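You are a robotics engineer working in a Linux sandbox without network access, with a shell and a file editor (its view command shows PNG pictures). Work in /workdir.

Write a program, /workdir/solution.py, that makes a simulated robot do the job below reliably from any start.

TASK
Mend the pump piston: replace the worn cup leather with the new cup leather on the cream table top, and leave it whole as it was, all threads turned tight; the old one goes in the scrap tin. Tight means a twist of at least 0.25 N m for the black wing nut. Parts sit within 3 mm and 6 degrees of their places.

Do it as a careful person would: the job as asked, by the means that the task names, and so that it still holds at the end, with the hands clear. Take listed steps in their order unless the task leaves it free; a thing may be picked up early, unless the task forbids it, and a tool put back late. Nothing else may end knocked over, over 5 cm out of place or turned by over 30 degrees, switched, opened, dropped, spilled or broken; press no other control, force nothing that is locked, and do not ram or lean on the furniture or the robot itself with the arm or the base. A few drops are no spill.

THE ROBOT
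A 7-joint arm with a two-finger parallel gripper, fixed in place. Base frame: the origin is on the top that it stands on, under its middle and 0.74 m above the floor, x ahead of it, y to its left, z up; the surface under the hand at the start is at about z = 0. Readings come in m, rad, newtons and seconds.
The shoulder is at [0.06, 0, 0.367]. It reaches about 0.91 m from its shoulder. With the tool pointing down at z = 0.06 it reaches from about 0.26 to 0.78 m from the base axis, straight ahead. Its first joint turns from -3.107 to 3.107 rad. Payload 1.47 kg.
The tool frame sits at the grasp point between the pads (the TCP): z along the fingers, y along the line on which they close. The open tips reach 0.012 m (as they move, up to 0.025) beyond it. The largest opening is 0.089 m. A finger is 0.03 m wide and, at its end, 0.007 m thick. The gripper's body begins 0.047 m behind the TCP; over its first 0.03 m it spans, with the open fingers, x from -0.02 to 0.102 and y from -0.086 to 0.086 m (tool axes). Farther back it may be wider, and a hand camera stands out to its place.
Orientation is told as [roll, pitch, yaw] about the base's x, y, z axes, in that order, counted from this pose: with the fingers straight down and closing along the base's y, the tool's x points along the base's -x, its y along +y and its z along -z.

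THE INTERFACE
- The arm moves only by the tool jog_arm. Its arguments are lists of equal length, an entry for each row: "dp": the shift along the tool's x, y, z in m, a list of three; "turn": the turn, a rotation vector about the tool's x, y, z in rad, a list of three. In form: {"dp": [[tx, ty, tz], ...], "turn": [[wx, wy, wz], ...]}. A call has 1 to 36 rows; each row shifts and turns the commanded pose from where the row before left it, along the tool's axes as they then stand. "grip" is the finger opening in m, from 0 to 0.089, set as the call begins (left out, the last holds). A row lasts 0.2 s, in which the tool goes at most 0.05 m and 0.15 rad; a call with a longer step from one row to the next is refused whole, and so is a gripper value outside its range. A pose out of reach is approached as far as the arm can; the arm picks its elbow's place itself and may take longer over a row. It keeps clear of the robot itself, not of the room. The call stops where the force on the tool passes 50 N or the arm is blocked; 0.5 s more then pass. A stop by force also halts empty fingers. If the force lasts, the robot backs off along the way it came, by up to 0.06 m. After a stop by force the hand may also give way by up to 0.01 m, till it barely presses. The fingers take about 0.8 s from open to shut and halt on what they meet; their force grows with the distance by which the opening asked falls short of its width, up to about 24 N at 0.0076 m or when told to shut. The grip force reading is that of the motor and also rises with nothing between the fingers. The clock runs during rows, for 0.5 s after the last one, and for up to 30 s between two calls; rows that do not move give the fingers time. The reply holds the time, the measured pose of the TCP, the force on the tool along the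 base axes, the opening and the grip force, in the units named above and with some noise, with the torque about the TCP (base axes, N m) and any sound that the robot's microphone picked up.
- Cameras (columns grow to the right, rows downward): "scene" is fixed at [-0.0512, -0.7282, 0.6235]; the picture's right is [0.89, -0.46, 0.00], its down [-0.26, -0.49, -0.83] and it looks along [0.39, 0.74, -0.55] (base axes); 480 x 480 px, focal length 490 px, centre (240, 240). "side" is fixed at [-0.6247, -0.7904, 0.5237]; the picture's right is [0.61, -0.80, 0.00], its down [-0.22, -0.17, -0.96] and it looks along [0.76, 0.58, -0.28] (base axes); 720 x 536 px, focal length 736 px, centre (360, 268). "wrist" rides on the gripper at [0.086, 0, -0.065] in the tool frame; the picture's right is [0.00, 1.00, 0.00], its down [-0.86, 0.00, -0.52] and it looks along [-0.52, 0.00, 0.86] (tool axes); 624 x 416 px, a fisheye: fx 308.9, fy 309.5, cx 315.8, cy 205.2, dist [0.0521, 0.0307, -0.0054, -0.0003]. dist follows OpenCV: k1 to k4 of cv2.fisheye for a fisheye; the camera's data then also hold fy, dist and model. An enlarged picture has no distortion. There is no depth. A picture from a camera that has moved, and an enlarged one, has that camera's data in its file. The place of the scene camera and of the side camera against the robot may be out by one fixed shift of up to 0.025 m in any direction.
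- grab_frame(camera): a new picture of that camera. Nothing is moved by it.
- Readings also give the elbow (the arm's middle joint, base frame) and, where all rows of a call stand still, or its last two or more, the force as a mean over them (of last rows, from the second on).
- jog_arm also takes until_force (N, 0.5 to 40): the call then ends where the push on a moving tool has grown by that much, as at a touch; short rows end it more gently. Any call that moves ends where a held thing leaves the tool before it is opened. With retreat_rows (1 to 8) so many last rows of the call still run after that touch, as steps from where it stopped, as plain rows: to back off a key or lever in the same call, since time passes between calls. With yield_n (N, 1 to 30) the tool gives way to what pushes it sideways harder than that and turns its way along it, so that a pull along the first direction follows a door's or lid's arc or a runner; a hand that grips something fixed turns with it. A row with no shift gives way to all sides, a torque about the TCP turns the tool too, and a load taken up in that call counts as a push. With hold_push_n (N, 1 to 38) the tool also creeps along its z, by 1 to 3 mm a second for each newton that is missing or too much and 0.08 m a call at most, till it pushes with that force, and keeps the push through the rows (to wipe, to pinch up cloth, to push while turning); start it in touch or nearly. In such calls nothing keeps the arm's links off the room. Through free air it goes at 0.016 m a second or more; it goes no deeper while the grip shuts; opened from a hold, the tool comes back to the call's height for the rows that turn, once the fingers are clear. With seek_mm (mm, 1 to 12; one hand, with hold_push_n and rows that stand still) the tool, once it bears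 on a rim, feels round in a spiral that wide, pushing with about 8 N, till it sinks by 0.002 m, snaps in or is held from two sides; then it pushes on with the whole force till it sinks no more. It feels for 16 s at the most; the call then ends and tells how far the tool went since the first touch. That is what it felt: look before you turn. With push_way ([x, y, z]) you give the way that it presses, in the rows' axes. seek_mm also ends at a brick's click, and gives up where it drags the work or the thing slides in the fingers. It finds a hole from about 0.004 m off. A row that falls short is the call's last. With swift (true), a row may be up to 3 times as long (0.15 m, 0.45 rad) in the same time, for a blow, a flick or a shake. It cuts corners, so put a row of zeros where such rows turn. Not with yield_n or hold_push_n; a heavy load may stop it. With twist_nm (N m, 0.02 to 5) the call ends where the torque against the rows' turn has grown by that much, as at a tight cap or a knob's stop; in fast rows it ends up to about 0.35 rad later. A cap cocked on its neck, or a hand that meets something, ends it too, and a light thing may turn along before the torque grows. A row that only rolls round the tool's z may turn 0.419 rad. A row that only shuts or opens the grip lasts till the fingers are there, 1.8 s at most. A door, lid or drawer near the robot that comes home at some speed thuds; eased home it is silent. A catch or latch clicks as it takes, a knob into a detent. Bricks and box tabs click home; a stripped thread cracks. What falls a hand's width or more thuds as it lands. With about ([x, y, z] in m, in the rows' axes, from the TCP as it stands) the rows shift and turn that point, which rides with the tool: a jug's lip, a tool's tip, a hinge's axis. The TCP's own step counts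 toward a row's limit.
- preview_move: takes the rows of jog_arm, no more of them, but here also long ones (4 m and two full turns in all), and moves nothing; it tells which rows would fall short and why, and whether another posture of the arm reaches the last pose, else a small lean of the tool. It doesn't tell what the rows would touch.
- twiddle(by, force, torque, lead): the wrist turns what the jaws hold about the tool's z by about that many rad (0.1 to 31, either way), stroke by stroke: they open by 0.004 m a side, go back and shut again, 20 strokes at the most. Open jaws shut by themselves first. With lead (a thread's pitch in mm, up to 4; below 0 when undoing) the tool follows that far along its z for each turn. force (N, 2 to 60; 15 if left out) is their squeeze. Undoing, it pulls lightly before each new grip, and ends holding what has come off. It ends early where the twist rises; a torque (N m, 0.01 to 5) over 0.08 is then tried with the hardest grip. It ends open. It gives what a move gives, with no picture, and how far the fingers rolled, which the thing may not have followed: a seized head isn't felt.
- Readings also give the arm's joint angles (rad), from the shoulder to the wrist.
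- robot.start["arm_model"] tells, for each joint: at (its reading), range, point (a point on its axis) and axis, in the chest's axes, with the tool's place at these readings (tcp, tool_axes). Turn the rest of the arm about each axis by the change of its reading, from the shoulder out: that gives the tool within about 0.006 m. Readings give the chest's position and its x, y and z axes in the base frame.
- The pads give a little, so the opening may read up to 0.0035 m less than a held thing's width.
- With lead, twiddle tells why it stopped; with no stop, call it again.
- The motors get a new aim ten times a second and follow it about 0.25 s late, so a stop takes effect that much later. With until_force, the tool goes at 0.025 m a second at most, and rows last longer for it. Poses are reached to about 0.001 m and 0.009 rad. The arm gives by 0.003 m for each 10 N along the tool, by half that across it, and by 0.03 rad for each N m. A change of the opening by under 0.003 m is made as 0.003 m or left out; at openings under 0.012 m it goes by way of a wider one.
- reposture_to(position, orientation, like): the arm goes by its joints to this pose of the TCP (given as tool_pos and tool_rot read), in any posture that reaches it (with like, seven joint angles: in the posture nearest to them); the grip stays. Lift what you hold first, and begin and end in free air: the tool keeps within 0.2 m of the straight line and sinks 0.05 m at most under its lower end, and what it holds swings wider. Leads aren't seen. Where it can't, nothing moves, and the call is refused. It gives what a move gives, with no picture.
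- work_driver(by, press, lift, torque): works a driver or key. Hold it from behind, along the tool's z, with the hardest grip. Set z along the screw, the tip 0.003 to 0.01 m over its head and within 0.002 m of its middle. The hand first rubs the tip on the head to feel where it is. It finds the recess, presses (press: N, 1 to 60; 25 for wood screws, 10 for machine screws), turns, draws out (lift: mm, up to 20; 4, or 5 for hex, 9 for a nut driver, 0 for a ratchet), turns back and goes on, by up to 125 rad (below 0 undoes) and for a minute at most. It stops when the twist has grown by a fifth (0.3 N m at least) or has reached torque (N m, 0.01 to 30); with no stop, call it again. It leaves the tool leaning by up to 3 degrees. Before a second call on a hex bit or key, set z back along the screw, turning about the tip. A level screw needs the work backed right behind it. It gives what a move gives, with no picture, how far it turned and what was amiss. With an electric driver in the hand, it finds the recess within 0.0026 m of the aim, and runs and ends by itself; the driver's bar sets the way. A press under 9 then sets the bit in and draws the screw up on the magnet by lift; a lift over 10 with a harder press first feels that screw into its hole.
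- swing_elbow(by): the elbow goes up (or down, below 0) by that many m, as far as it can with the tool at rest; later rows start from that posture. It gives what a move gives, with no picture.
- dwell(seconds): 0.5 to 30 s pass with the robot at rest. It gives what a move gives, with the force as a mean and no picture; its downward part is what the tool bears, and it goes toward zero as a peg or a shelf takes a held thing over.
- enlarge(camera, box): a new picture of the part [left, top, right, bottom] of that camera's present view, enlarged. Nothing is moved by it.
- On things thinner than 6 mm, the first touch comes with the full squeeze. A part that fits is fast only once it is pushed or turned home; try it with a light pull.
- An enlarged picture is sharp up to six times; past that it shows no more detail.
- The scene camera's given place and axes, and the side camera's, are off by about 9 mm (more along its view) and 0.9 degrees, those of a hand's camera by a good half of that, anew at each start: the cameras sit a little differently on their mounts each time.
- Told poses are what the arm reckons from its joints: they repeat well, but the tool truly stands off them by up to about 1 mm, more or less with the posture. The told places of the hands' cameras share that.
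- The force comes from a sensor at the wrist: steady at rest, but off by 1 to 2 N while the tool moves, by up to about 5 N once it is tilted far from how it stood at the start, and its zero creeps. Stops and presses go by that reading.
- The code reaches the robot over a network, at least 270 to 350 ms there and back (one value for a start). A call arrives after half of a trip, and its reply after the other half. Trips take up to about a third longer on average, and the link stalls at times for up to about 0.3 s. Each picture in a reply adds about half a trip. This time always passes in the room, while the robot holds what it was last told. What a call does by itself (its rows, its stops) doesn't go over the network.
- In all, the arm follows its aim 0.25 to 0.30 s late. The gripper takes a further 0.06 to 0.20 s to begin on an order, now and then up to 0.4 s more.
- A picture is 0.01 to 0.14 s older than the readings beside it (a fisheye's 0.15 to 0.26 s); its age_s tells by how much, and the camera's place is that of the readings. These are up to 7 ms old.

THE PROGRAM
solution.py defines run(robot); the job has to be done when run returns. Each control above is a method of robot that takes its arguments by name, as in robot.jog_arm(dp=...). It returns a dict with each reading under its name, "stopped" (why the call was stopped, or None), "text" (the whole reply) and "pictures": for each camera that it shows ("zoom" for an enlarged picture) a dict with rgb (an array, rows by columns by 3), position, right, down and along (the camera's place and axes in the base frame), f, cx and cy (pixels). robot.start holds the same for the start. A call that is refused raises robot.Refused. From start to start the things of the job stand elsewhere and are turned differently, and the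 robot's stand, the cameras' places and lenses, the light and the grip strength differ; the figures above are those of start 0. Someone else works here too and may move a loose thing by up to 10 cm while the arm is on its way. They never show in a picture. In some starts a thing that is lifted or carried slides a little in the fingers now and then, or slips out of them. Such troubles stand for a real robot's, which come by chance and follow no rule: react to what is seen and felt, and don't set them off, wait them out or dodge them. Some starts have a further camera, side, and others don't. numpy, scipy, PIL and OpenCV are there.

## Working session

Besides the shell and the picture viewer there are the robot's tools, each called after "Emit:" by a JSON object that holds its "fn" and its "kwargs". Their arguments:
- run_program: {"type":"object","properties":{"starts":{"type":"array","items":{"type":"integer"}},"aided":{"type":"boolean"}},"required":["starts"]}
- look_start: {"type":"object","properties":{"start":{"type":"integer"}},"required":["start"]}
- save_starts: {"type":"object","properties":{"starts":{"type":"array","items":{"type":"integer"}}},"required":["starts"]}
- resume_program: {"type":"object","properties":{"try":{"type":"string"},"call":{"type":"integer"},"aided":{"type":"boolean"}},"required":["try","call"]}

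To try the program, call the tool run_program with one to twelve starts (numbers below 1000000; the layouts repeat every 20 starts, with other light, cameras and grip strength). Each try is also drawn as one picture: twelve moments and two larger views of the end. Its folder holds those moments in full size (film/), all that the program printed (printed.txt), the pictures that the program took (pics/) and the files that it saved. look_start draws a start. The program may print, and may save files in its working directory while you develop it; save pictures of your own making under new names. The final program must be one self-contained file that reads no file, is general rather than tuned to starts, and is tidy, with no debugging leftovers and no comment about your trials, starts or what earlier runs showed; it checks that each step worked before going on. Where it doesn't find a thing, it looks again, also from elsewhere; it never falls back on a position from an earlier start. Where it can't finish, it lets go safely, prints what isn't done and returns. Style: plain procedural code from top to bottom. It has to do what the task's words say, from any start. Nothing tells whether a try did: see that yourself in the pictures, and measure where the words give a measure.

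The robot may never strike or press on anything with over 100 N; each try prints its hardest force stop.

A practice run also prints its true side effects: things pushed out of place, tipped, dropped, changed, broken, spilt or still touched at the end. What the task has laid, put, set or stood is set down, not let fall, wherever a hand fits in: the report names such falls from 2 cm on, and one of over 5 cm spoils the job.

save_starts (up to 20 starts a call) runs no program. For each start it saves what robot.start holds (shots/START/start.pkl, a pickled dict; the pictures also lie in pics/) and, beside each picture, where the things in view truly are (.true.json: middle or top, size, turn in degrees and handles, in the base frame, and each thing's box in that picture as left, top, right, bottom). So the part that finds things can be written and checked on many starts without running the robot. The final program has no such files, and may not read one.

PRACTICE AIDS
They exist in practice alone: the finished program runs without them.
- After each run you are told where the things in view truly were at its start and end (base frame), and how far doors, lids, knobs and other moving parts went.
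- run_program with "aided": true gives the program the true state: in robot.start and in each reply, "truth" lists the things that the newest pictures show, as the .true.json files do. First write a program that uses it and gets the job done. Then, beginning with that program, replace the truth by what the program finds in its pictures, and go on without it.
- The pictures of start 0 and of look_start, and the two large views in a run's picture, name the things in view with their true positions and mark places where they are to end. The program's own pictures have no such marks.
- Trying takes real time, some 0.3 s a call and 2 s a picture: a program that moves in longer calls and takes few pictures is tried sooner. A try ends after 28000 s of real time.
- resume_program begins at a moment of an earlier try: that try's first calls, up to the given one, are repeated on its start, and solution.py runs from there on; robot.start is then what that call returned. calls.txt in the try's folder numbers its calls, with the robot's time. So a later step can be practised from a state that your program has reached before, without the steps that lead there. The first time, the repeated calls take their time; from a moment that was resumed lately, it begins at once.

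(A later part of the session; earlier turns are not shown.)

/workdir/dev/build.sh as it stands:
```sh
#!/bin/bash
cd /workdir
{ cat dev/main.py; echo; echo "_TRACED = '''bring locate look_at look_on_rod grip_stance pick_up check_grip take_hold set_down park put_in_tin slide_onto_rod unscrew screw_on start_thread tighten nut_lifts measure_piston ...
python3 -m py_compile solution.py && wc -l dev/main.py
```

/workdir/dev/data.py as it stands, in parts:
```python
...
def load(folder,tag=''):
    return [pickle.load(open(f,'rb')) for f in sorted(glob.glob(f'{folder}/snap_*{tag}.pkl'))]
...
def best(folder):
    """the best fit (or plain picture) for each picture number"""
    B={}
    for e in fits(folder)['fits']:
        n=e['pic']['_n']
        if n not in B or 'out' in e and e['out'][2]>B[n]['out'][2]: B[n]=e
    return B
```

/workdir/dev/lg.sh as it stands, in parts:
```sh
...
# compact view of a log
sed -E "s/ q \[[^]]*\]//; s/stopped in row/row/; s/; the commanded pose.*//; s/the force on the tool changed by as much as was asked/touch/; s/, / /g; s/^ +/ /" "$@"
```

```bash
cd /workdir && sed -i 's/ landing lift_elbow_//' dev/build.sh && cat > dev/brief.py <<'E'
"""brief.py run from to [all]: compact log between two call numbers (best fit per picture, stopped calls)."""
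import sys,re
f=f'/workdir/runs/{sys.argv[1]}/log.txt'; a,b=int(sys.argv[2]),int(sys.argv[3]); full=len(sys.argv)>4
n=0;best=None;out=[]
def flush():
    global best
    if best: out.append(best[1]); best=None
for l in open(f):
    s=l.strip()
    m=re.match(r'(FIT )?#(\d+)',s)
    if m: n=int(m[2])
    if not a<=n<=b or 'landing' in s: continue
    if s.startswith('FIT'):
        sc=float(re.search(r'score (\S+)',s)[1])
        if best is None or sc>best[0]: best=(sc,re.sub(r", None|'",'',s)[:170])
        continue
    flush()
    if s.startswith('#'):
        if full or 'STOP' in s or 'short' in s or 'reach' in s:
            s=re.sub(r'; the commanded pose.*','',s).replace('the force on the tool changed by as much as was asked','touch').replace('stopped in ','').replace(', ',' ')
            s=re.sub(r' M \S+','',s); s=re.sub(r'^(#\d+) \S+',r'\1',s).replace("'until_force': ",'uf').replace("'",'')
            out.append(s[:260])
    elif s.startswith('>') and not re.match('>(bring|set_down|slide)',s): continue
    elif re.match(r'<(locate|candidates|look_at True|park|free_spot|bring)',s): continue
    else: out.append(s[:140])
print('\n'.join(out))
E
python3 dev/brief.py 015_start113 235 460
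```

```text
>bring ['brass spacer', 'fit_on_rod', 'seated']
FIT #239 [0.3544, -0.1553, 0.0235] tilt 1.57 ang 3.349 score 0.77 (brass spacer, [0.353, -0.155, 0.023], 12.0, 90)
<grip_stance [1.7782, -0.3]
<take_hold True foot [-0.0057, -0.0004, 0.0149] lean 1.271
<pick_up True
>set_down [[0.3391, -0.1348, 0.0]]
#247 28  [0.3441 -0.1341 0.18] [-0.002 0.408 -3.073] F [-1.6 -0.5 -2.1] w 0.0465 q [-2.7 1.1 1.7 2.9 -1.4 0.8 0.2]  out of reach approached as far as the arm can: row 16 (row 16: the arm would meet the robots body; short by 0.001 m and 0.122 rad)
#249 13  [0.3441 -0.1344 0.18] [-0.002 0.407 -3.071] F [-1.6 -0.6 -2.2] w 0.0465 q [-2.7 1.1 1.7 2.9 -1.4 0.8 0.2]  out of reach approached as far as the arm can: row 1 (row 1: the arm would meet the robots body; short by 0.009 m and 0.122 rad)
#251 13  [0.3441 -0.1344 0.18] [-0.002 0.407 -3.071] F [-1.7 -0.6 -2.1] w 0.0465 q [-2.7 1.1 1.7 2.9 -1.4 0.8 0.2]  out of reach approached as far as the arm can: row 1 (row 1: the arm would meet the robots body; short by 0.009 m and 0.122 rad)
#253 13  [0.3441 -0.1344 0.18] [-0.002 0.407 -3.071] F [-1.7 -0.5 -2.1] w 0.0465 q [-2.7 1.1 1.7 2.9 -1.4 0.8 0.2]  out of reach approached as far as the arm can: row 1 (row 1: the arm would meet the robots body; short by 0.009 m and 0.122 rad)
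#255 34 {uf4} [0.3441 -0.1344 0.18] [-0.002 0.407 -3.071] F [-1.7 -0.4 -2.1] w 0.0465 q [-2.7 1.1 1.7 2.9 -1.4 0.8 0.2]  out of reach approached as far as the arm can: row 1 (row 1: the arm would meet the robots body; short by 0.005 m and 0.052 rad)
<set_down False
>set_down [[0.5206, -0.0934, 0.0]]
#268 4  [0.5106 -0.0916 0.0979] [-0.003 0.998 2.941] F [-2.5 -1.3 -0.6] w 0.0465 q [-1.7 1.2 1.1 2.6 -3.1 0.9 1.8]  out of reach approached as far as the arm can: row 3 (row 3: joint 5 at its end (1 is at the shoulder); short by 0.022 m and 0.0 rad)
#270 3  [0.5116 -0.0918 0.0963] [-0.002 0.998 2.942] F [-3.0 -1.3 -1.0] w 0.0465 q [-1.9 1.5 1.1 2.6 -3.1 0.9 1.6]  out of reach approached as far as the arm can: row 1 (row 1: joint 5 at its end (1 is at the shoulder); short by 0.009 m and 0.0 rad)
#272 3  [0.5124 -0.0927 0.0918] [0.0 0.993 2.944] F [-2.5 -1.2 -0.8] w 0.0465 q [-1.9 1.5 1.1 2.6 -3.1 0.9 1.5]  out of reach approached as far as the arm can: row 1 (row 1: joint 5 at its end (1 is at the shoulder); short by 0.006 m and 0.0 rad)
#274 16 {uf4} [0.5126 -0.0921 0.0837] [-0.002 0.983 2.941] F [-2.6 -0.9 -1.0] w 0.0465 q [-1.9 1.5 1.0 2.6 -3.1 0.9 1.5]  out of reach approached as far as the arm can: row 3 (row 3: joint 5 at its end (1 is at the shoulder); short by 0.007 m and 0.017 rad)
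<set_down False
>set_down [[0.1093, -0.2858, 0.0]]
#282 13  [0.3418 -0.174 0.1806] [0.002 0.958 2.991] F [-2.6 -1.2 -1.4] w 0.046 q [-2.9 1.2 1.1 2.9 -2.5 0.2 0.7]  out of reach approached as far as the arm can: row 6 (row 6: the arm would meet the robots body; short by 0.037 m and 0.017 rad)
#284 15  [0.3419 -0.174 0.1805] [0.002 0.956 2.992] F [-2.4 -1.3 -1.4] w 0.046 q [-2.9 1.2 1.1 2.9 -2.5 0.2 0.7]  out of reach approached as far as the arm can: row 1 (row 1: the arm would meet the robots body; short by 0.019 m and 0.017 rad)
#286 28  [0.3419 -0.174 0.1804] [0.002 0.956 2.992] F [-2.4 -1.4 -1.4] w 0.046 q [-2.9 1.2 1.1 2.9 -2.5 0.2 0.7]  out of reach approached as far as the arm can: row 1 (row 1: the arm would meet the robots body; short by 0.01 m and 0.0 rad)
#289 9  [0.2327 -0.2249 0.1315] [-0.002 0.972 2.875] F [-2.6 -0.4 -0.5] w 0.046 q [-3.1 1.1 1.0 2.7 -3.1 -0.1 1.1]  out of reach approached as far as the arm can: row 4 (row 4: joint 1 5 at its end (1 is at the shoulder); short by 0.012 m and 0.017 rad)
#291 9  [0.2298 -0.228 0.129] [-0.009 0.968 2.864] F [-2.3 -1.7 -0.9] w 0.046 q [-3.1 1.1 1.0 2.7 -3.1 -0.1 1.1]  out of reach approached as far as the arm can: row 1 (row 1: joint 1 5 at its end (1 is at the shoulder); short by 0.015 m and 0.017 rad)
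#293 16  [0.2258 -0.2306 0.1268] [-0.009 0.968 2.864] F [-2.5 -1.0 -1.2] w 0.046 q [-3.1 1.1 1.0 2.7 -3.1 -0.1 1.1]  out of reach approached as far as the arm can: row 1 (row 1: joint 1 5 at its end (1 is at the shoulder); short by 0.005 m and 0.017 rad)
#295 36 {uf4} [0.2203 -0.2342 0.1204] [-0.007 0.967 2.855] F [-2.2 -1.1 -0.7] w 0.046 q [-3.1 1.1 1.0 2.7 -3.1 -0.1 1.1]  out of reach approached as far as the arm can: row 3 (row 3: joint 1 5 at its end (1 is at the shoulder); short by 0.005 m and 0.017 rad)
#297 36 {uf4} [0.2125 -0.24 0.1115] [-0.007 0.967 2.846] F [-2.4 -1.4 -0.4] w 0.046 q [-3.1 1.2 0.9 2.6 -3.1 -0.1 1.1]  out of reach approached as far as the arm can: row 6 (row 6: joint 1 at its end (1 is at the shoulder); short by 0.003 m and 0.017 rad)
<set_down False
>set_down [[0.1603, -0.5814, 0.0]]
#307 13 {uf4} [0.158 -0.5731 0.0317] [-0.005 1.0 1.736] F [-0.2 -2.0 0.8] w 0.046 q [-1.7 1.2 0.3 2.1 0.0 -1.1 -0.3] STOP row 11: touch
<set_down True
FIT #311 [0.1606, -0.5792, 0.013] tilt 0.00 ang 0.000 score 0.90 (brass spacer, [0.16, -0.579, 0.013], 98.0, 0)
<grip_stance [-1.3988, 0.0]
<take_hold True foot [-0.0009, 0.0006, 0.0243] lean 0.001
<pick_up True
>slide_onto_rod [0.044, -2.424]
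FIT #318 [0.4018, -0.3889, 0.1554] tilt 0.01 ang 0.009 score 0.88 (brass spacer, [0.401, -0.39, 0.156], 39.0, 0)
<check_grip True foot [-0.0008, 0.0002, 0.0243] lean -0.008
#322 17 {uf4} [0.4003 -0.3904 0.0809] [-0.005 -0.002 0.721] F [-0.6 0.2 -1.9] w 0.0465 q [-0.2 0.7 -0.7 2.0 0.8 0.7 1.1] STOP row 17: touch
<slide_onto_rod True
FIT #326 [0.4012, -0.3903, 0.0562] tilt 0.00 ang 0.000 score 0.76 (brass spacer, [0.401, -0.39, 0.057], 39.0, 0)
<look_on_rod True
FIT #328 [0.2859, -0.5025, 0.0075] tilt 0.00 ang 0.000 score 0.90 (cup leather, [0.285, -0.502, 0.008], -106.0, 0)
<take_hold True foot [0.0031, 0.0006, 0.0251] lean -0.449
<pick_up True
#336 26 {uf4} [0.2731 -0.5502 0.0608] [0.007 1.344 1.953] F [0.1 -2.5 3.8] w 0.0504 q [-0.8 1.4 -0.4 2.0 0.2 -1.4 0.5] STOP row 26: the arm was blocked (hand on something outside)
TIP upper leather asked 1.35 lean 1.344005367906734
>bring ['upper leather', 'fit_on_rod', 'seated']
FIT #341 [0.2698, -0.5745, 0.0075] tilt 0.00 ang 0.000 score 0.05 (cup leather, [0.3, -0.618, 0.008], -45.0, 0)
<look_at False
<sightings [[0.3022, -0.6183, 0.0]]
FIT #345 [0.3003, -0.6181, 0.0075] tilt 0.00 ang 0.000 score 0.87 (cup leather, [0.3, -0.618, 0.008], -45.0, 0)
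<grip_stance [-3.4499, -0.3]
<take_hold True foot [0.0022, 0.0001, 0.0242] lean -0.304
<pick_up True
>slide_onto_rod [0.07, -2.424]
FIT #354 [0.3988, -0.392, 0.1556] tilt 0.31 ang 0.000 score 0.79 (cup leather, [0.399, -0.392, 0.155], 12.0, 17)
<check_grip True foot [0.0025, 0.0001, 0.0235] lean -0.304
<slide_onto_rod False
>set_down [[0.2683, -0.4655, 0.0]]
#357 13 {uf4} [0.2727 -0.469 0.0313] [-0.004 -0.3 2.443] F [0.4 0.2 1.0] w 0.0504 q [-1.3 0.8 0.2 1.7 -0.3 0.9 -0.2] STOP row 12: touch
<set_down True
FIT #361 [0.269, -0.4655, 0.0075] tilt 0.00 ang 0.000 score 0.88 (cup leather, [0.268, -0.466, 0.008], 112.0, 0)
<grip_stance [-1.1487, 0.0]
<take_hold True foot [-0.0009, -0.0, 0.0221] lean 0.005
<pick_up True
>slide_onto_rod [0.07, -2.424]
FIT #369 [0.4007, -0.3895, 0.1571] tilt 0.01 ang -0.009 score 0.84 (cup leather, [0.401, -0.39, 0.157], 39.0, 0)
<check_grip True foot [-0.0008, 0.0001, 0.0225] lean 0.014
#372 12 {uf4} [0.4002 -0.3899 0.0998] [-0.002 0.014 0.718] F [-0.7 0.0 1.6] w 0.0508 q [-0.9 0.5 0.1 2.1 -0.1 0.6 1.6] STOP row 12: touch
<slide_onto_rod True
FIT #376 [0.4005, -0.3896, 0.0774] tilt 0.00 ang 0.000 score 0.80 (cup leather, [0.4, -0.39, 0.078], 38.0, 0)
<look_on_rod True
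FIT #378 [0.4783, -0.2566, 0.012] tilt 0.00 ang 0.000 score 0.70 (iron keeper, [0.478, -0.256, 0.012], -76.0, 0)
<take_hold True foot [0.0034, 0.0003, 0.0276] lean -0.450
<pick_up True
TIP iron keeper asked 1.1 lean 1.0990008096718529
>bring ['iron keeper', 'fit_on_rod', 'seated']
FIT #390 [0.2566, -0.5512, 0.012] tilt 0.00 ang 0.000 score 0.16 (iron keeper, [0.257, -0.54, 0.012], -164.0, 180)
<look_at False
<sightings [[0.2622, -0.5417, 0.0]]
FIT #394 [0.2583, -0.5403, 0.012] tilt 0.00 ang 0.000 score 0.72 (iron keeper, [0.257, -0.54, 0.012], -164.0, 180)
<grip_stance [-2.1191, 0.15]
#395 14 {grip: 0.062} [0.2499 -0.5336 0.18] [0.003 0.178 1.358] F [-0.1 -0.6 0.8] w 0.0616 q [-0.6 1.4 -1.5 1.2 -1.7 -1.4 3.1]  out of reach approached as far as the arm can: row 11 (row 11: joint 7 at its end (1 is at the shoulder); short by 0.003 m and 0.087
#396 4  [0.251 -0.5333 0.1756] [0.004 0.178 1.349] F [-0.4 -0.3 0.8] w 0.0616 q [-0.6 1.5 -1.7 1.2 -1.5 -1.5 3.1]  out of reach approached as far as the arm can: row 1 (row 1: joint 7 at its end (1 is at the shoulder); short by 0.031 m and 0.105 rad)
#397 7  [0.2514 -0.5336 0.1747] [0.002 0.178 1.349] F [-0.3 -0.4 1.2] w 0.0616 q [-0.6 1.5 -1.7 1.2 -1.5 -1.5 3.1]  out of reach approached as far as the arm can: row 1 (row 1: joint 7 at its end (1 is at the shoulder); short by 0.016 m and 0.052 rad)
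#399 12  [0.2516 -0.5333 0.1741] [0.0 0.18 1.349] F [-0.4 -0.1 0.6] w 0.0616 q [-0.6 1.5 -1.6 1.2 -1.6 -1.5 3.1]  out of reach approached as far as the arm can: row 1 (row 1: joint 7 at its end (1 is at the shoulder); short by 0.008 m and 0.035 rad)
#401 29 {uf4} [0.2524 -0.532 0.1719] [0.0 0.18 1.349] F [-0.1 -0.4 0.6] w 0.0616 q [-0.6 1.5 -1.6 1.2 -1.6 -1.5 3.1]  out of reach approached as far as the arm can: row 1 (row 1: joint 7 at its end (1 is at the shoulder); short by 0.003 m and 0.017 rad)
#404 19 {uf4} [0.2812 -0.5152 0.1211] [-0.012 0.176 1.373] F [-0.8 -0.3 0.7] w 0.0616 q [-0.5 1.5 -1.5 1.3 -1.6 -1.4 3.1]  out of reach approached as far as the arm can: row 2 (row 2: joint 7 at its end (1 is at the shoulder); short by 0.003 m and 0.017 rad)
<pick_up False
#411 4  [0.3101 -0.5 0.0887] [-0.038 0.18 1.39] F [-0.8 -0.2 0.7] w 0.0616 q [-0.5 1.5 -1.5 1.4 -1.6 -1.3 3.1]  out of reach approached as far as the arm can: row 1 (row 1: joint 7 at its end (1 is at the shoulder); short by 0.023 m and 0.035 rad)
#413 6  [0.3094 -0.4983 0.098] [-0.021 0.182 1.402] F [0.0 -0.4 1.3] w 0.0616 q [-0.5 1.5 -1.5 1.4 -1.6 -1.3 3.1]  out of reach approached as far as the arm can: row 1 (row 1: joint 7 at its end (1 is at the shoulder); short by 0.01 m and 0.017 rad)
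#415 10  [0.3101 -0.4981 0.0999] [-0.019 0.182 1.4] F [-0.5 -0.6 0.9] w 0.0616 q [-0.5 1.5 -1.5 1.4 -1.6 -1.3 3.1]  out of reach approached as far as the arm can: row 1 (row 1: joint 7 at its end (1 is at the shoulder); short by 0.007 m and 0.017 rad)
#417 4  [0.3109 -0.4965 0.1088] [-0.009 0.187 1.412] F [-0.1 -0.5 0.9] w 0.0616 q [-0.4 1.5 -1.5 1.4 -1.6 -1.3 3.1]  out of reach approached as far as the arm can: row 1 (row 1: joint 7 at its end (1 is at the shoulder); short by 0.018 m and 0.017 rad)
#419 5  [0.3124 -0.4966 0.1179] [-0.009 0.187 1.421] F [-0.2 -0.4 0.5] w 0.0616 q [-0.4 1.5 -1.5 1.4 -1.6 -1.4 3.1]  out of reach approached as far as the arm can: row 1 (row 1: joint 7 at its end (1 is at the shoulder); short by 0.009 m and 0.017 rad)
#421 8  [0.3131 -0.4957 0.1225] [-0.002 0.183 1.422] F [-0.3 -0.4 0.7] w 0.0616 q [-0.4 1.5 -1.5 1.3 -1.6 -1.4 3.1]  out of reach approached as far as the arm can: row 1 (row 1: joint 7 at its end (1 is at the shoulder); short by 0.005 m and 0.0 rad)
FIT #425 [0.2581, -0.5403, 0.012] tilt 0.00 ang 0.000 score 0.71 (iron keeper, [0.257, -0.54, 0.012], -164.0, 180)
<grip_stance [0.1306, 0.15]
<take_hold True foot [-0.0019, 0.0002, 0.0257] lean 0.153
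<pick_up True
>slide_onto_rod [0.074, -2.424]
#433 22  [0.3539 -0.4353 0.1795] [-0.002 0.051 1.511] F [-0.5 -0.4 -1.8] w 0.046 q [-0.4 1.5 -1.7 1.4 -1.6 -1.7 3.1]  out of reach approached as far as the arm can: row 15 (row 15: joint 6 7 at its end (1 is at the shoulder); short by 0.006 m and 0.07 rad)
#435 8  [0.353 -0.4348 0.1796] [-0.002 0.051 1.503] F [-0.7 -0.5 -1.9] w 0.046 q [-0.4 1.5 -1.7 1.4 -1.6 -1.7 3.1]  out of reach approached as far as the arm can: row 1 (row 1: joint 6 7 at its end (1 is at the shoulder); short by 0.009 m and 0.105 rad)
#437 8  [0.3533 -0.4331 0.1786] [-0.005 0.054 1.498] F [-0.9 -0.4 -2.1] w 0.046 q [-0.3 1.5 -1.7 1.4 -1.6 -1.6 3.1]  out of reach approached as far as the arm can: row 1 (row 1: joint 6 7 at its end (1 is at the shoulder); short by 0.009 m and 0.105 rad)
FIT #440 [0.3531, -0.4317, 0.1534] tilt 0.10 ang 0.002 score 0.83 (iron keeper, [0.353, -0.432, 0.154], 94.0, 174)
<check_grip True foot [-0.0034, 0.0, 0.0261] lean 0.151
#441 8  [0.3521 -0.4331 0.1791] [-0.005 0.054 1.489] F [-0.1 -0.2 -1.9] w 0.046 q [-0.3 1.5 -1.7 1.4 -1.6 -1.7 3.1]  out of reach approached as far as the arm can: row 1 (row 1: joint 6 7 at its end (1 is at the shoulder); short by 0.01 m and 0.105 rad)
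#443 7  [0.3541 -0.4313 0.1789] [-0.005 0.054 1.489] F [-0.8 0.0 -2.1] w 0.046 q [-0.3 1.5 -1.7 1.4 -1.6 -1.7 3.1]  out of reach approached as far as the arm can: row 1 (row 1: joint 6 7 at its end (1 is at the shoulder); short by 0.01 m and 0.122 rad)
#445 8  [0.3545 -0.4303 0.179] [-0.005 0.054 1.489] F [-1.0 0.0 -1.7] w 0.046 q [-0.3 1.5 -1.7 1.4 -1.6 -1.7 3.1]  out of reach approached as far as the arm can: row 1 (row 1: joint 6 7 at its end (1 is at the shoulder); short by 0.008 m and 0.105 rad)
#447 7  [0.3552 -0.4281 0.1793] [-0.005 0.054 1.489] F [-0.1 -0.5 -1.8] w 0.046 q [-0.3 1.5 -1.7 1.4 -1.6 -1.7 3.1]  out of reach approached as far as the arm can: row 1 (row 1: joint 6 7 at its end (1 is at the shoulder); short by 0.009 m and 0.122 rad)
#449 7  [0.3559 -0.427 0.1784] [-0.005 0.054 1.489] F [-0.8 -0.2 -1.9] w 0.046 q [-0.3 1.5 -1.7 1.4 -1.6 -1.6 3.1]  out of reach approached as far as the arm can: row 1 (row 1: joint 6 7 at its end (1 is at the shoulder); short by 0.009 m and 0.122 rad)
#451 8  [0.3565 -0.4259 0.1786] [-0.012 0.059 1.489] F [-1.2 -0.3 -1.6] w 0.046 q [-0.3 1.5 -1.7 1.4 -1.6 -1.7 3.1]  out of reach approached as far as the arm can: row 1 (row 1: joint 6 7 at its end (1 is at the shoulder); short by 0.008 m and 0.105 rad)
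#453 7  [0.3556 -0.4252 0.1781] [-0.014 0.061 1.48] F [-0.8 -0.3 -1.7] w 0.046 q [-0.3 1.5 -1.7 1.4 -1.6 -1.7 3.1]  out of reach approached as far as the arm can: row 1 (row 1: joint 6 7 at its end (1 is at the shoulder); short by 0.01 m and 0.122 rad)
#455 7  [0.3555 -0.4238 0.1779] [-0.014 0.062 1.48] F [-0.8 -0.1 -1.7] w 0.046 q [-0.3 1.6 -1.7 1.4 -1.6 -1.7 3.1]  out of reach approached as far as the arm can: row 1 (row 1: joint 6 7 at its end (1 is at the shoulder); short by 0.01 m and 0.122 rad)
#457 8  [0.3548 -0.4233 0.1784] [-0.012 0.061 1.471] F [-1.0 -0.5 -2.1] w 0.046 q [-0.3 1.6 -1.7 1.5 -1.6 -1.7 3.1]  out of reach approached as far as the arm can: row 1 (row 1: joint 6 7 at its end (1 is at the shoulder); short by 0.009 m and 0.105 rad)
<slide_onto_rod True
```

```bash
cd /workdir && python3 dev/brief.py 015_start113 238 250 all | cut -c1-200; grep -n "swing_elbow" runs/015_start113/calls.txt | head -8; python3 dev/brief.py 015_start116 178 246 all | cut -c1-250
```

```text
#238 0 {by: 0.3} [0.3436 -0.1523 0.1801] [0.002 -0.002 2.644] F [-0.4 -0.3 0.6] w 0.0817 q [-2.9 0.3 2.4 2.7 -0.3 0.6 0.3]
FIT #239 [0.3544, -0.1553, 0.0235] tilt 1.57 ang 3.349 score 0.77 (brass spacer, [0.353, -0.155, 0.023], 12.0, 90)
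<grip_stance [1.7782, -0.3]
#240 19 {grip: 0.062} [0.3525 -0.1456 0.1802] [0.002 -0.302 -1.363] F [-0.5 -1.2 0.9] w 0.0616 q [-2.5 0.5 2.1 2.8 -1.1 0.8 -1.3]
#241 0 {by: 0.3} [0.3523 -0.1456 0.18] [0.002 -0.302 -1.365] F [-0.2 -0.8 1.1] w 0.0616 q [-2.8 0.4 2.4 2.8 -1.0 0.6 -1.4]
#242 4  [0.3518 -0.1449 0.0713] [-0.004 -0.294 -1.365] F [-0.4 -0.9 1.1] w 0.0616 q [-2.7 -0.4 2.2 2.8 -0.9 -0.1 -1.3]
#243 9 {uf4} [0.3529 -0.1456 0.036] [0.004 -0.302 -1.358] F [0.1 -0.6 1.3] w 0.0616 q [-2.7 -0.6 2.3 2.7 -0.8 -0.3 -1.2]
#244 2  [0.3529 -0.1456 0.0361] [0.003 -0.302 -1.367] F [-0.5 -0.6 0.9] w 0.0616 q [-2.7 -0.6 2.3 2.7 -0.8 -0.3 -1.2]
#245 2 {grip: 0.0} [0.3528 -0.1456 0.0361] [0.002 -0.3 -1.366] F [-0.73 -0.65 1.19] w 0.0465 q [-2.7 -0.6 2.3 2.7 -0.8 -0.3 -1.2]
<take_hold True foot [-0.0057, -0.0004, 0.0149] lean 1.271
<pick_up True
#246 5  [0.3526 -0.1452 0.1808] [0.002 -0.3 -1.365] F [-0.5 -0.9 -1.7] w 0.0465 q [-2.6 0.4 2.2 2.8 -1.0 0.7 -1.3]
>set_down [[0.3391, -0.1348, 0.0]]
#247 28  [0.3441 -0.1341 0.18] [-0.002 0.408 -3.073] F [-1.6 -0.5 -2.1] w 0.0465 q [-2.7 1.1 1.7 2.9 -1.4 0.8 0.2]  out of reach approached as far as the arm can: row 16 (row 16: the arm would meet th
#248 0 {by: 0.3} [0.3441 -0.1344 0.18] [-0.002 0.407 -3.071] F [-1.6 -0.5 -2.2] w 0.0465 q [-2.7 1.1 1.7 2.9 -1.4 0.8 0.2]
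#249 13  [0.3441 -0.1344 0.18] [-0.002 0.407 -3.071] F [-1.6 -0.6 -2.2] w 0.0465 q [-2.7 1.1 1.7 2.9 -1.4 0.8 0.2]  out of reach approached as far as the arm can: row 1 (row 1: the arm would meet the 
#250 0 {by: 0.3} [0.3441 -0.1344 0.18] [-0.002 0.407 -3.071] F [-1.7 -0.6 -2.2] w 0.0465 q [-2.7 1.1 1.7 2.9 -1.4 0.8 0.2]
100:100 210.5 s swing_elbow
179:179 362.4 s swing_elbow
232:232 475.1 s swing_elbow
236:236 486.4 s swing_elbow
238:238 492.3 s swing_elbow
241:241 499.2 s swing_elbow
248:248 514.9 s swing_elbow
250:250 517.1 s swing_elbow
#178 0 {by: 0.3} [0.3373 -0.086 0.1798] [-0.01 1.351 1.934] F [-0.6 -2.0 -0.4] w 0.05 q [-1.9 -0.3 2.5 2.8 -1.3 1.2 3.0]
#179 26 {uf4} [0.3364 -0.0862 0.0544] [0.005 1.348 1.948] F [-0.7 -1.7 -0.4] w 0.05 q [-1.6 -1.1 2.4 2.6 -0.8 0.6 3.0]
TIP new leather asked 1.35 lean 1.348002693700658
#180 2 {grip: 0.082} [0.3362 -0.0862 0.0544] [0.007 1.348 1.949] F [-0.7 -1.74 -0.2] w 0.0821 q [-1.6 -1.1 2.4 2.6 -0.8 0.6 3.0]
#181 5  [0.3364 -0.086 0.1798] [0.01 1.346 1.953] F [-0.9 -1.8 0.0] w 0.0821 q [-1.1 -0.8 1.9 2.9 -0.8 0.7 2.7]
>bring ['new leather', 'fit_on_rod', 'seated']
#182 0 {by: 0.3} [0.3372 -0.0862 0.1801] [-0.004 1.347 1.939] F [-1.0 -1.7 -0.1] w 0.0821 q [-1.9 -0.3 2.5 2.8 -1.3 1.2 3.0]
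#183 14  [0.3388 -0.0914 0.1794] [0.005 0.923 2.216] F [-0.2 -0.9 -0.3] w 0.0821 q [-2.6 0.4 2.6 3.1 -1.8 1.0 2.5]  out of reach approached as far as the arm can: row 5 (row 5: the arm would meet the robots body; short by 0.001 m and 0.105 rad)
#184 10  [0.3435 -0.1041 0.18] [-0.002 -0.002 2.788] F [-0.2 0.3 -0.5] w 0.0821 q [-2.5 0.6 2.0 2.8 -0.8 0.8 0.6]
#185 0 {by: 0.3} [0.3436 -0.1044 0.18] [0.0 -0.002 2.788] F [-0.1 -0.1 -0.2] w 0.0821 q [-3.1 0.3 2.7 2.8 -0.3 0.6 0.2]
FIT #186 [0.3286, -0.0899, 0.0075] tilt 0.00 ang 0.000 score 0.06 (cup leather, [0.353, -0.148, 0.008], -44.0, 0)
<look_at False
#187 5 {grip: 0.089} [0.3887 -0.121 0.3203] [-0.004 0.302 2.786] F [0.1 0.0 -0.3] w 0.0888 q [-2.8 0.8 2.5 2.7 -0.6 0.9 0.5]
#188 0 {by: 0.3} [0.3885 -0.1211 0.3199] [-0.002 0.3 2.787] F [-0.1 -0.1 0.0] w 0.0888 q [-3.0 0.7 2.7 2.7 -0.4 0.8 0.3]
<sightings [[0.3535, -0.1504, 0.0]]
#190 5  [0.3532 -0.1509 0.1809] [0.002 -0.002 2.667] F [0.2 0.0 -0.5] w 0.0888 q [-2.6 0.4 2.1 2.7 -0.5 0.7 0.4]
FIT #191 [0.3532, -0.1475, 0.0075] tilt 0.00 ang 0.000 score 0.83 (cup leather, [0.353, -0.148, 0.008], -44.0, 0)
<grip_stance [-0.4663, 0.0]
#192 2 {grip: 0.072} [0.3533 -0.1468 0.1796] [0.002 0.0 2.676] F [0.1 -0.1 -0.4] w 0.0722 q [-2.6 0.4 2.1 2.7 -0.5 0.7 0.4]
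#193 4  [0.3538 -0.1476 0.064] [-0.002 0.007 2.679] F [0.0 0.0 -0.4] w 0.0722 q [-1.3 0.4 0.6 2.7 -0.9 0.3 0.6]
#194 8 {uf4} [0.3529 -0.1479 0.0297] [0.002 -0.003 2.67] F [-0.2 0.1 -0.1] w 0.0722 q [-1.1 0.5 0.4 2.6 -1.1 0.2 0.8]
#195 2 {grip: 0.0} [0.3529 -0.1474 0.0305] [0.002 -0.003 2.67] F [0.01 0.11 0.31] w 0.0503 q [-1.1 0.5 0.4 2.6 -1.1 0.2 0.8]
<take_hold True foot [0.0004, -0.0, 0.023] lean -0.003
<pick_up True
#196 5  [0.353 -0.148 0.1798] [-0.002 -0.002 2.672] F [0.2 0.0 -0.6] w 0.0503 q [-2.6 0.4 2.0 2.7 -0.6 0.7 0.4]
>slide_onto_rod [0.04, -2.5894]
#197 19  [0.3003 -0.3899 0.1796] [-0.002 0.0 0.553] F [-0.2 0.3 -0.5] w 0.0503 q [-3.0 -0.5 1.9 2.2 0.7 0.8 1.1]
#198 0 {by: 0.3} [0.3002 -0.3897 0.1795] [-0.002 0.0 0.555] F [-0.3 0.2 -0.5] w 0.0503 q [-3.0 -0.5 2.0 2.2 0.6 0.8 1.1]
FIT #199 [0.2998, -0.3899, 0.1574] tilt 0.00 ang -0.011 score 0.81 (cup leather, [0.3, -0.39, 0.156], -164.0, 0)
<check_grip True foot [0.0005, 0.0001, 0.0221] lean 0.008
#200 2  [0.3003 -0.3895 0.1461] [0.007 0.007 0.552] F [0.0 0.1 -0.4] w 0.0503 q [-3.1 -0.6 2.0 2.2 0.8 0.8 1.0]
#201 18 {uf4} [0.2996 -0.3897 0.1217] [-0.002 0.009 0.55] F [-0.4 0.0 0.1] w 0.0503 q [-3.1 -0.7 2.0 2.2 0.9 0.8 0.9] STOP row 7: touch
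#202 3 {hold_push_n: 7 seek_mm: 4} [0.2996 -0.3893 0.0692] [0.002 0.011 0.538] F [0.2 0.86 4.85] w 0.0551 q [-3.0 -1.0 2.0 2.2 1.2 0.9 0.8]
#203 2 {uf4} [0.3002 -0.3892 0.0685] [0.0 0.01 0.536] F [-0.1 0.5 0.3] w 0.0551 q [-3.0 -1.0 2.0 2.2 1.2 0.9 0.8] STOP row 2: touch
<slide_onto_rod True
#204 2 {grip: 0.072} [0.2999 -0.3894 0.0684] [0.0 0.01 0.536] F [-0.05 0.08 -0.26] w 0.0725 q [-3.0 -1.0 2.0 2.2 1.2 0.9 0.8]
#205 4  [0.2993 -0.3899 0.1806] [-0.002 0.01 0.536] F [0.0 0.0 -0.2] w 0.0725 q [-2.9 -0.8 1.7 2.2 1.0 1.1 0.9]
#206 0 {by: 0.3} [0.2999 -0.3898 0.1801] [-0.002 0.01 0.536] F [-0.6 0.2 -0.6] w 0.0725 q [-3.1 -0.4 2.0 2.2 0.6 0.8 1.2]
#207 2  [0.2997 -0.3896 0.1799] [-0.002 0.002 0.536] F [-0.2 0.4 -0.2] w 0.0725 q [-3.1 -0.4 2.0 2.2 0.6 0.8 1.2]
FIT #208 [0.2997, -0.3894, 0.0492] tilt 0.00 ang 0.000 score 0.75 (cup leather, [0.3, -0.389, 0.048], -163.0, 0)
<look_on_rod True
#209 10  [0.2039 -0.4302 0.1797] [0.007 -0.002 0.963] F [-0.4 0.5 0.0] w 0.0725 q [-3.1 -1.2 1.6 2.2 1.2 1.3 0.1]  out of reach approached as far as the arm can: row 4 (row 4: joint 1 at its end (1 is at the shoulder); short by 0.007 m and 0.035 rad)
#210 0 {by: 0.3} [0.2038 -0.4301 0.18] [0.007 -0.002 0.963] F [-0.1 0.2 -0.4] w 0.0725 q [-3.1 -1.1 1.6 2.2 1.2 1.3 0.1]
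#211 9  [0.2028 -0.4308 0.1802] [0.007 0.0 0.972] F [-0.2 0.2 -0.5] w 0.0725 q [-3.1 -1.2 1.6 2.2 1.2 1.3 0.1]  out of reach approached as far as the arm can: row 1 (row 1: joint 1 at its end (1 is at the shoulder); short by 0.017 m and 0.07 rad)
#212 0 {by: 0.3} [0.2029 -0.4307 0.1799] [0.007 -0.002 0.972] F [0.1 0.3 -0.2] w 0.0725 q [-3.1 -1.1 1.6 2.2 1.2 1.3 0.1]
#213 16  [0.2015 -0.4312 0.18] [0.0 0.003 0.981] F [-0.3 0.3 -0.4] w 0.0725 q [-3.1 -1.1 1.6 2.2 1.2 1.3 0.1]  out of reach approached as far as the arm can: row 1 (row 1: joint 1 at its end (1 is at the shoulder); short by 0.009 m and 0.035 rad)
#214 0 {by: 0.3} [0.2016 -0.4312 0.1799] [0.0 0.003 0.981] F [0.0 0.3 -0.4] w 0.0725 q [-3.1 -1.1 1.6 2.2 1.2 1.3 0.1]
#215 0 {by: 0.3} [0.2016 -0.4312 0.1799] [0.0 0.003 0.981] F [0.1 0.4 -0.3] w 0.0725 q [-3.1 -1.1 1.6 2.2 1.2 1.3 0.1]
FIT #216 [0.0703, -0.4917, 0.013] tilt 0.00 ang 0.000 score 0.65 (brass spacer, [0.07, -0.491, 0.013], -120.0, 0)
#217 0 {by: 0.3} [0.2017 -0.4312 0.1799] [0.0 0.003 0.981] F [0.0 0.4 -0.3] w 0.0725 q [-3.1 -1.1 1.6 2.2 1.2 1.3 0.1]
#218 8 {grip: 0.062} [0.2016 -0.4312 0.1799] [0.0 0.003 0.981] F [0.1 0.4 -0.3] w 0.0625 q [-3.1 -1.1 1.6 2.2 1.2 1.3 0.1]  out of reach approached as far as the arm can: row 1 (row 1: joint 1 at its end (1 is at the shoulder); short by 0.021 m and 0
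#219 0 {by: 0.3} [0.2016 -0.4312 0.1798] [0.0 0.003 0.981] F [-0.1 0.2 -0.2] w 0.0625 q [-3.1 -1.1 1.6 2.2 1.2 1.3 0.1]
#220 9 {grip: 0.062} [0.2016 -0.4312 0.1799] [0.0 0.003 0.981] F [-0.2 0.2 -0.2] w 0.0625 q [-3.1 -1.1 1.6 2.2 1.2 1.3 0.1]  out of reach approached as far as the arm can: row 1 (row 1: joint 1 at its end (1 is at the shoulder); short by 0.019 m and 
#221 0 {by: 0.3} [0.2016 -0.4312 0.1799] [0.0 0.003 0.981] F [-0.2 0.3 -0.3] w 0.0625 q [-3.1 -1.1 1.6 2.2 1.2 1.3 0.1]
#222 16 {grip: 0.062} [0.2016 -0.4312 0.1799] [0.0 0.003 0.981] F [0.0 0.2 -0.2] w 0.0625 q [-3.1 -1.1 1.6 2.2 1.2 1.3 0.1]  out of reach approached as far as the arm can: row 1 (row 1: joint 1 at its end (1 is at the shoulder); short by 0.01 m and 0
#223 0 {by: 0.3} [0.2016 -0.4312 0.1799] [0.0 0.003 0.981] F [0.0 0.2 -0.4] w 0.0625 q [-3.1 -1.1 1.6 2.2 1.2 1.3 0.1]
#224 0 {by: 0.3} [0.2016 -0.4312 0.1799] [0.0 0.003 0.981] F [-0.1 0.4 -0.1] w 0.0625 q [-3.1 -1.1 1.6 2.2 1.2 1.3 0.1]
<pick_up False
#225 2 {grip: 0.062} [0.2016 -0.4312 0.1799] [0.0 0.003 0.981] F [-0.08 0.24 -0.17] w 0.0625 q [-3.1 -1.1 1.6 2.2 1.2 1.3 0.1]
>bring ['brass spacer', 'fit_on_rod', 'seated']
#226 0 {by: 0.3} [0.2016 -0.4312 0.1799] [0.0 0.003 0.981] F [-0.1 0.2 -0.2] w 0.0625 q [-3.1 -1.1 1.6 2.2 1.2 1.3 0.1]
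#227 6  [0.2006 -0.4313 0.1805] [0.0 0.003 0.981] F [-0.1 0.3 -0.5] w 0.0625 q [-3.1 -1.1 1.6 2.2 1.2 1.3 0.1]  out of reach approached as far as the arm can: row 1 (row 1: joint 1 at its end (1 is at the shoulder); short by 0.028 m and 0.122 rad)
#228 0 {by: 0.3} [0.201 -0.4309 0.18] [0.0 0.003 0.981] F [-0.1 0.3 -0.3] w 0.0625 q [-3.1 -1.1 1.6 2.2 1.2 1.3 0.1]
#229 9  [0.2002 -0.4317 0.1801] [0.0 0.003 0.988] F [-0.2 0.4 0.0] w 0.0625 q [-3.1 -1.1 1.6 2.2 1.2 1.3 0.1]  out of reach approached as far as the arm can: row 1 (row 1: joint 1 at its end (1 is at the shoulder); short by 0.017 m and 0.07 rad)
#230 0 {by: 0.3} [0.2002 -0.4315 0.1801] [0.0 0.003 0.989] F [0.4 0.3 -0.1] w 0.0625 q [-3.1 -1.1 1.6 2.2 1.2 1.3 0.1]
#231 16  [0.2001 -0.4317 0.1801] [0.0 0.003 0.989] F [-0.2 0.3 0.0] w 0.0625 q [-3.1 -1.1 1.6 2.2 1.2 1.3 0.1]  out of reach approached as far as the arm can: row 1 (row 1: joint 1 at its end (1 is at the shoulder); short by 0.009 m and 0.035 rad)
#232 0 {by: 0.3} [0.2 -0.4315 0.1801] [0.0 0.003 0.989] F [-0.3 0.2 -0.2] w 0.0625 q [-3.1 -1.1 1.6 2.2 1.2 1.3 0.1]
#233 0 {by: 0.3} [0.2 -0.4316 0.1801] [0.0 0.003 0.989] F [-0.2 0.2 -0.3] w 0.0625 q [-3.1 -1.1 1.6 2.2 1.2 1.3 0.1]
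FIT #234 [0.0702, -0.4916, 0.013] tilt 0.00 ang 0.000 score 0.65 (brass spacer, [0.07, -0.491, 0.013], -120.0, 0)
<grip_stance [-1.55, 0.0]
#235 0 {by: 0.3} [0.2 -0.4316 0.1801] [0.0 0.003 0.989] F [-0.2 0.2 -0.3] w 0.0625 q [-3.1 -1.1 1.6 2.2 1.2 1.3 0.1]
#236 6 {grip: 0.062} [0.1985 -0.431 0.1801] [0.0 0.003 0.998] F [-0.3 0.4 -0.3] w 0.0625 q [-3.1 -1.1 1.6 2.2 1.2 1.3 0.1]  out of reach approached as far as the arm can: row 1 (row 1: joint 1 at its end (1 is at the shoulder); short by 0.028 m and 0
#237 0 {by: 0.3} [0.1983 -0.4313 0.1806] [0.0 0.003 0.998] F [-0.2 0.1 -0.2] w 0.0625 q [-3.1 -1.1 1.6 2.2 1.2 1.3 0.1]
#238 9 {grip: 0.062} [0.1976 -0.4318 0.1803] [0.0 0.004 1.007] F [0.1 0.5 -0.2] w 0.0625 q [-3.1 -1.1 1.6 2.2 1.2 1.3 0.1]  out of reach approached as far as the arm can: row 1 (row 1: joint 1 at its end (1 is at the shoulder); short by 0.017 m and 0
#239 0 {by: 0.3} [0.1977 -0.4316 0.1803] [0.0 0.004 1.007] F [0.2 0.7 -0.3] w 0.0625 q [-3.1 -1.1 1.6 2.2 1.2 1.3 0.1]
#240 16 {grip: 0.062} [0.1977 -0.4316 0.1803] [0.0 0.005 1.007] F [0.4 0.4 -0.6] w 0.0625 q [-3.1 -1.1 1.6 2.2 1.2 1.3 0.1]  out of reach approached as far as the arm can: row 1 (row 1: joint 1 at its end (1 is at the shoulder); short by 0.009 m and 
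#241 0 {by: 0.3} [0.1978 -0.4314 0.1803] [0.0 0.004 1.007] F [0.0 0.0 -0.1] w 0.0625 q [-3.1 -1.1 1.6 2.2 1.2 1.3 0.1]
#242 0 {by: 0.3} [0.1977 -0.4315 0.1803] [0.0 0.004 1.007] F [-0.1 0.1 -0.4] w 0.0625 q [-3.1 -1.1 1.6 2.2 1.2 1.3 0.1]
<pick_up False
#243 0 {by: 0.3} [0.1978 -0.4315 0.1803] [0.0 0.004 1.007] F [0.0 0.0 -0.3] w 0.0625 q [-3.1 -1.1 1.6 2.2 1.2 1.3 0.1]
#244 6  [0.1961 -0.4318 0.1809] [-0.009 0.009 1.016] F [0.0 0.3 -0.2] w 0.0625 q [-3.1 -1.1 1.6 2.2 1.2 1.3 0.1]  out of reach approached as far as the arm can: row 1 (row 1: joint 1 at its end (1 is at the shoulder); short by 0.027 m and 0.105 rad)
#245 0 {by: 0.3} [0.1963 -0.4315 0.1808] [-0.009 0.009 1.016] F [0.0 0.3 -0.4] w 0.0625 q [-3.1 -1.1 1.6 2.2 1.2 1.3 0.1]
#246 8  [0.1963 -0.4316 0.1808] [-0.009 0.009 1.024] F [0.1 0.4 -0.5] w 0.0625 q [-3.1 -1.1 1.6 2.2 1.2 1.3 0.1]  out of reach approached as far as the arm can: row 1 (row 1: joint 1 at its end (1 is at the shoulder); short by 0.019 m and 0.07 rad)
```

```bash
cd /workdir && cat > /tmp/q1.py <<'E'
import re,glob,numpy as np
for f in sorted(glob.glob('runs/01[34]*/log.txt')):
    Q=[]
    for l in open(f):
        m=re.search(r'#(\d+) .*\[([^\]]*)\] \[([^\]]*)\] F.* q \[([^\]]*)\]',l)
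        if m and int(m[1])>3: Q.append(np.r_[int(m[1]),eval(m[2]),eval(m[4])])
    Q=np.array(Q); q=Q[:,4:]
    hi=Q[:,3]>.17
    print(f[5:17],'max|q3| %.1f'%abs(q[:,2]).max(),'share>0.8 %.2f >1.2 %.2f'%((abs(q[hi,2])>.8).mean(),(abs(q[hi,2])>1.2).mean()),'q1',q[:,0].min(),q[:,0].max(),'q2',q[:,1].min(),q[:,1].max(),'|q5|',abs(q[:,4]).max(),'q6',q[:,5].min(),q[:,5].max(),'|q7|',abs(q[:,6]).max())
E
python3 /tmp/q1.py; python3 dev/brief.py 013_start102 1 130 all | grep '^#' | awk 'NR%4==0' | sed -E 's/ F \[[^]]*\] w [0-9.]+//; s/\{[^}]*\}//' | cut -c1-110
python3 - <<'E'
import pickle
s=pickle.load(open('/workdir/shots/0/start.pkl','rb'))
import pprint; pprint.pprint(s['arm_model'],width=200)
E
```

```text
013_start101 max|q3| 2.6 share>0.8 0.55 >1.2 0.38 q1 -0.9 1.1 q2 -2.0 0.7 |q5| 2.0 q6 0.1 1.9 |q7| 2.6
013_start102 max|q3| 2.5 share>0.8 0.52 >1.2 0.33 q1 -1.2 2.1 q2 -1.0 2.1 |q5| 2.1 q6 0.1 2.0 |q7| 2.3
013_start103 max|q3| 0.7 share>0.8 0.00 >1.2 0.00 q1 -1.0 1.0 q2 -0.9 0.7 |q5| 1.1 q6 -0.2 1.1 |q7| 2.1
013_start104 max|q3| 2.8 share>0.8 0.12 >1.2 0.00 q1 -1.7 0.9 q2 -0.7 0.6 |q5| 1.4 q6 -0.2 1.2 |q7| 2.8
013_start105 max|q3| 2.8 share>0.8 0.93 >1.2 0.90 q1 -1.8 0.4 q2 -1.3 1.3 |q5| 1.8 q6 0.2 1.4 |q7| 2.3
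013_start106 max|q3| 2.3 share>0.8 0.23 >1.2 0.19 q1 -2.9 0.5 q2 -1.0 0.9 |q5| 1.3 q6 -0.1 1.1 |q7| 2.1
013_start107 max|q3| 2.7 share>0.8 0.89 >1.2 0.72 q1 -2.1 0.5 q2 -1.1 1.3 |q5| 1.3 q6 0.1 1.3 |q7| 2.3
013_start108 max|q3| 2.3 share>0.8 0.51 >1.2 0.23 q1 -0.9 2.2 q2 -1.2 0.8 |q5| 1.8 q6 0.1 1.5 |q7| 2.5
013_start109 max|q3| 1.3 share>0.8 0.37 >1.2 0.07 q1 -1.5 2.4 q2 -1.1 1.3 |q5| 1.3 q6 0.1 1.4 |q7| 2.2
013_start110 max|q3| 2.2 share>0.8 0.92 >1.2 0.81 q1 -2.3 3.1 q2 -2.0 1.2 |q5| 1.7 q6 0.1 2.1 |q7| 2.2
013_start111 max|q3| 1.8 share>0.8 0.81 >1.2 0.52 q1 -3.1 1.0 q2 -0.7 1.6 |q5| 1.8 q6 0.1 1.6 |q7| 2.5
013_start112 max|q3| 2.4 share>0.8 0.62 >1.2 0.27 q1 -3.1 0.7 q2 -0.7 1.5 |q5| 1.5 q6 0.1 1.6 |q7| 2.3
014_start102 max|q3| 1.1 share>0.8 0.00 >1.2 0.00 q1 -2.0 0.8 q2 -0.7 0.7 |q5| 1.1 q6 -0.0 1.3 |q7| 2.3
014_start109 max|q3| 1.0 share>0.8 0.09 >1.2 0.00 q1 -0.9 1.1 q2 -0.7 1.2 |q5| 0.9 q6 0.0 1.4 |q7| 2.6
014_start110 max|q3| 1.2 share>0.8 0.07 >1.2 0.00 q1 -1.9 0.6 q2 -0.7 1.0 |q5| 0.8 q6 -0.1 1.1 |q7| 2.2
#5 8  [0.3761 -0.2765 0.4217] [-0.002 0.55 2.417] q [-0.5 -0.6 -0.2 2.5 -0.2 0.7 0.1]
#13 36  [0.3122 -0.098 0.3552] [-0.007 0.189 1.349] q [-0.4 -0.8 0.1 2.6 -0.1 1.3 1.5]
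#20 12  [0.1348 -0.2769 0.1558] [0.003 -0.002 2.533] q [-0.6 -0.4 -0.8 2.9 -0.5 0.6 -0.3]
#28 9  [0.1344 -0.2767 0.1803] [-0.005 -0.002 1.173] q [-0.4 -0.6 -1.0 2.8 -0.7 0.8 1.2]
#32 2  [0.1349 -0.2763 0.1263] [-0.007 0.007 1.171] q [-0.2 -0.3 -1.3 2.9 -0.7 0.5 1.2]
#36 10  [0.1344 -0.276 0.1284] [-0.005 0.0 0.262] q [-0.4 -0.3 -1.1 2.9 -0.6 0.4 2.0]
#40 1  [0.1341 -0.2763 0.1272] [0.0 0.003 -2.873] q [-0.0 -0.7 -1.5 2.8 -1.2 0.8 -0.8]
#44 4  [0.1345 -0.2761 0.1278] [0.003 -0.002 -2.878] q [-0.0 -0.7 -1.5 2.8 -1.2 0.8 -0.8]
#48 11  [0.1343 -0.2761 0.1291] [0.002 0.0 -2.874] q [-0.0 -0.7 -1.5 2.8 -1.2 0.8 -0.8]
#52 2  [0.135 -0.2759 0.129] [0.0 -0.002 0.265] q [-0.4 -0.2 -1.0 2.9 -0.5 0.4 1.9]
#56 10  [0.1349 -0.2761 0.1311] [-0.002 0.0 0.258] q [-0.4 -0.3 -1.0 2.9 -0.5 0.4 1.9]
#60 1  [0.1343 -0.2761 0.1309] [0.002 0.0 -2.876] q [-0.0 -0.7 -1.5 2.8 -1.1 0.8 -0.8]
#64 4  [0.1348 -0.2761 0.1318] [0.002 0.0 -2.873] q [-0.1 -0.7 -1.5 2.8 -1.1 0.8 -0.8]
#68 2  [0.135 -0.2765 0.1317] [0.002 -0.002 0.267] q [-0.4 -0.3 -1.0 2.9 -0.5 0.5 1.9]
#72 10  [0.135 -0.2759 0.1333] [0.005 0.0 0.26] q [-0.4 -0.3 -1.0 2.9 -0.5 0.5 1.9]
#76 1  [0.1348 -0.2761 0.1338] [0.002 -0.003 -2.875] q [-0.1 -0.7 -1.5 2.8 -1.1 0.8 -0.8]
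#80 4  [0.1342 -0.2762 0.1344] [-0.002 0.002 -2.875] q [-0.1 -0.7 -1.5 2.8 -1.1 0.8 -0.8]
#84 2  [0.1346 -0.2766 0.134] [0.0 0.004 0.265] q [-0.5 -0.3 -1.0 2.9 -0.5 0.5 1.9]
#88 10  [0.1345 -0.2762 0.1364] [-0.003 0.002 0.26] q [-0.5 -0.3 -0.9 2.9 -0.5 0.5 1.9]
#92 1  [0.1343 -0.2761 0.1359] [0.004 0.0 -2.875] q [-0.1 -0.7 -1.4 2.8 -1.1 0.8 -0.8]
#96 2  [0.1343 -0.2764 0.1355] [0.0 0.0 0.268] q [-0.4 -0.3 -1.0 2.9 -0.5 0.5 1.9]
#100 2  [0.1338 -0.2768 0.1803] [0.002 0.002 -2.876] q [-0.2 -0.8 -1.2 2.8 -1.0 1.0 -0.9]
#105 2  [0.0291 -0.388 0.0281] [0.002 0.0 1.489] q [0.7 -0.7 -2.5 2.4 -1.1 0.4 0.8]
#111 2  [0.1351 -0.2761 0.1792] [0.002 0.002 0.262] q [-0.7 -0.4 -0.7 2.9 -0.5 0.7 1.9]
#115 3  [0.1347 -0.2763 0.18] [-0.003 0.0 0.261] q [-0.7 -0.4 -0.7 2.9 -0.5 0.7 1.9] STOP row 3: the held thin
#120 2  [0.1348 -0.2763 0.1799] [-0.003 0.0 0.261] q [-0.7 -0.4 -0.7 2.9 -0.5 0.7 1.9]
#124 3  [0.1352 -0.2757 0.1793] [0.004 0.007 0.269] q [-0.7 -0.4 -0.7 2.9 -0.5 0.7 1.9]
#129 2  [0.3568 -0.1435 0.0372] [0.002 0.019 2.686] q [0.1 0.4 -0.3 2.6 1.0 0.1 -0.7]
{'at': [-1.8483, -0.91333, 1.18403, 2.19719, 0.83252, 1.45491, 2.14885],
 'axis': [[0.0, 0.0, 1.0], [0.9618, -0.2739, 0.0], [0.2168, 0.7612, 0.6111], [0.5178, 0.441, -0.7331], [0.5433, -0.8314, -0.1164], [0.8373, 0.5468, 0.0023], [0.0015, 0.002, -1.0]],
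 'point': [[0.06, 0.0, 0.0], [0.06, 0.0, 0.0], [0.1235, 0.223, 0.1791], [0.167, 0.1981, 0.1948], [0.4043, -0.0605, 0.2068], [0.4043, -0.0605, 0.2068], [0.446, -0.1239, 0.1098]],
 'range': [[-3.05433, 3.05433], [-2.02458, 2.05949], [-3.05433, 3.05433], [-0.05236, 3.15905], [-3.05433, 3.05433], [-1.65806, 3.10669], [-3.05433, 3.05433]],
 'slides': [False, False, False, False, False, False, False],
 'tcp': [0.4462, -0.1236, -0.04],
 'tool_axes': [[-1.0, -0.0005, -0.0015], [-0.0005, 1.0, 0.002], [0.0015, 0.002, -1.0]]}
```

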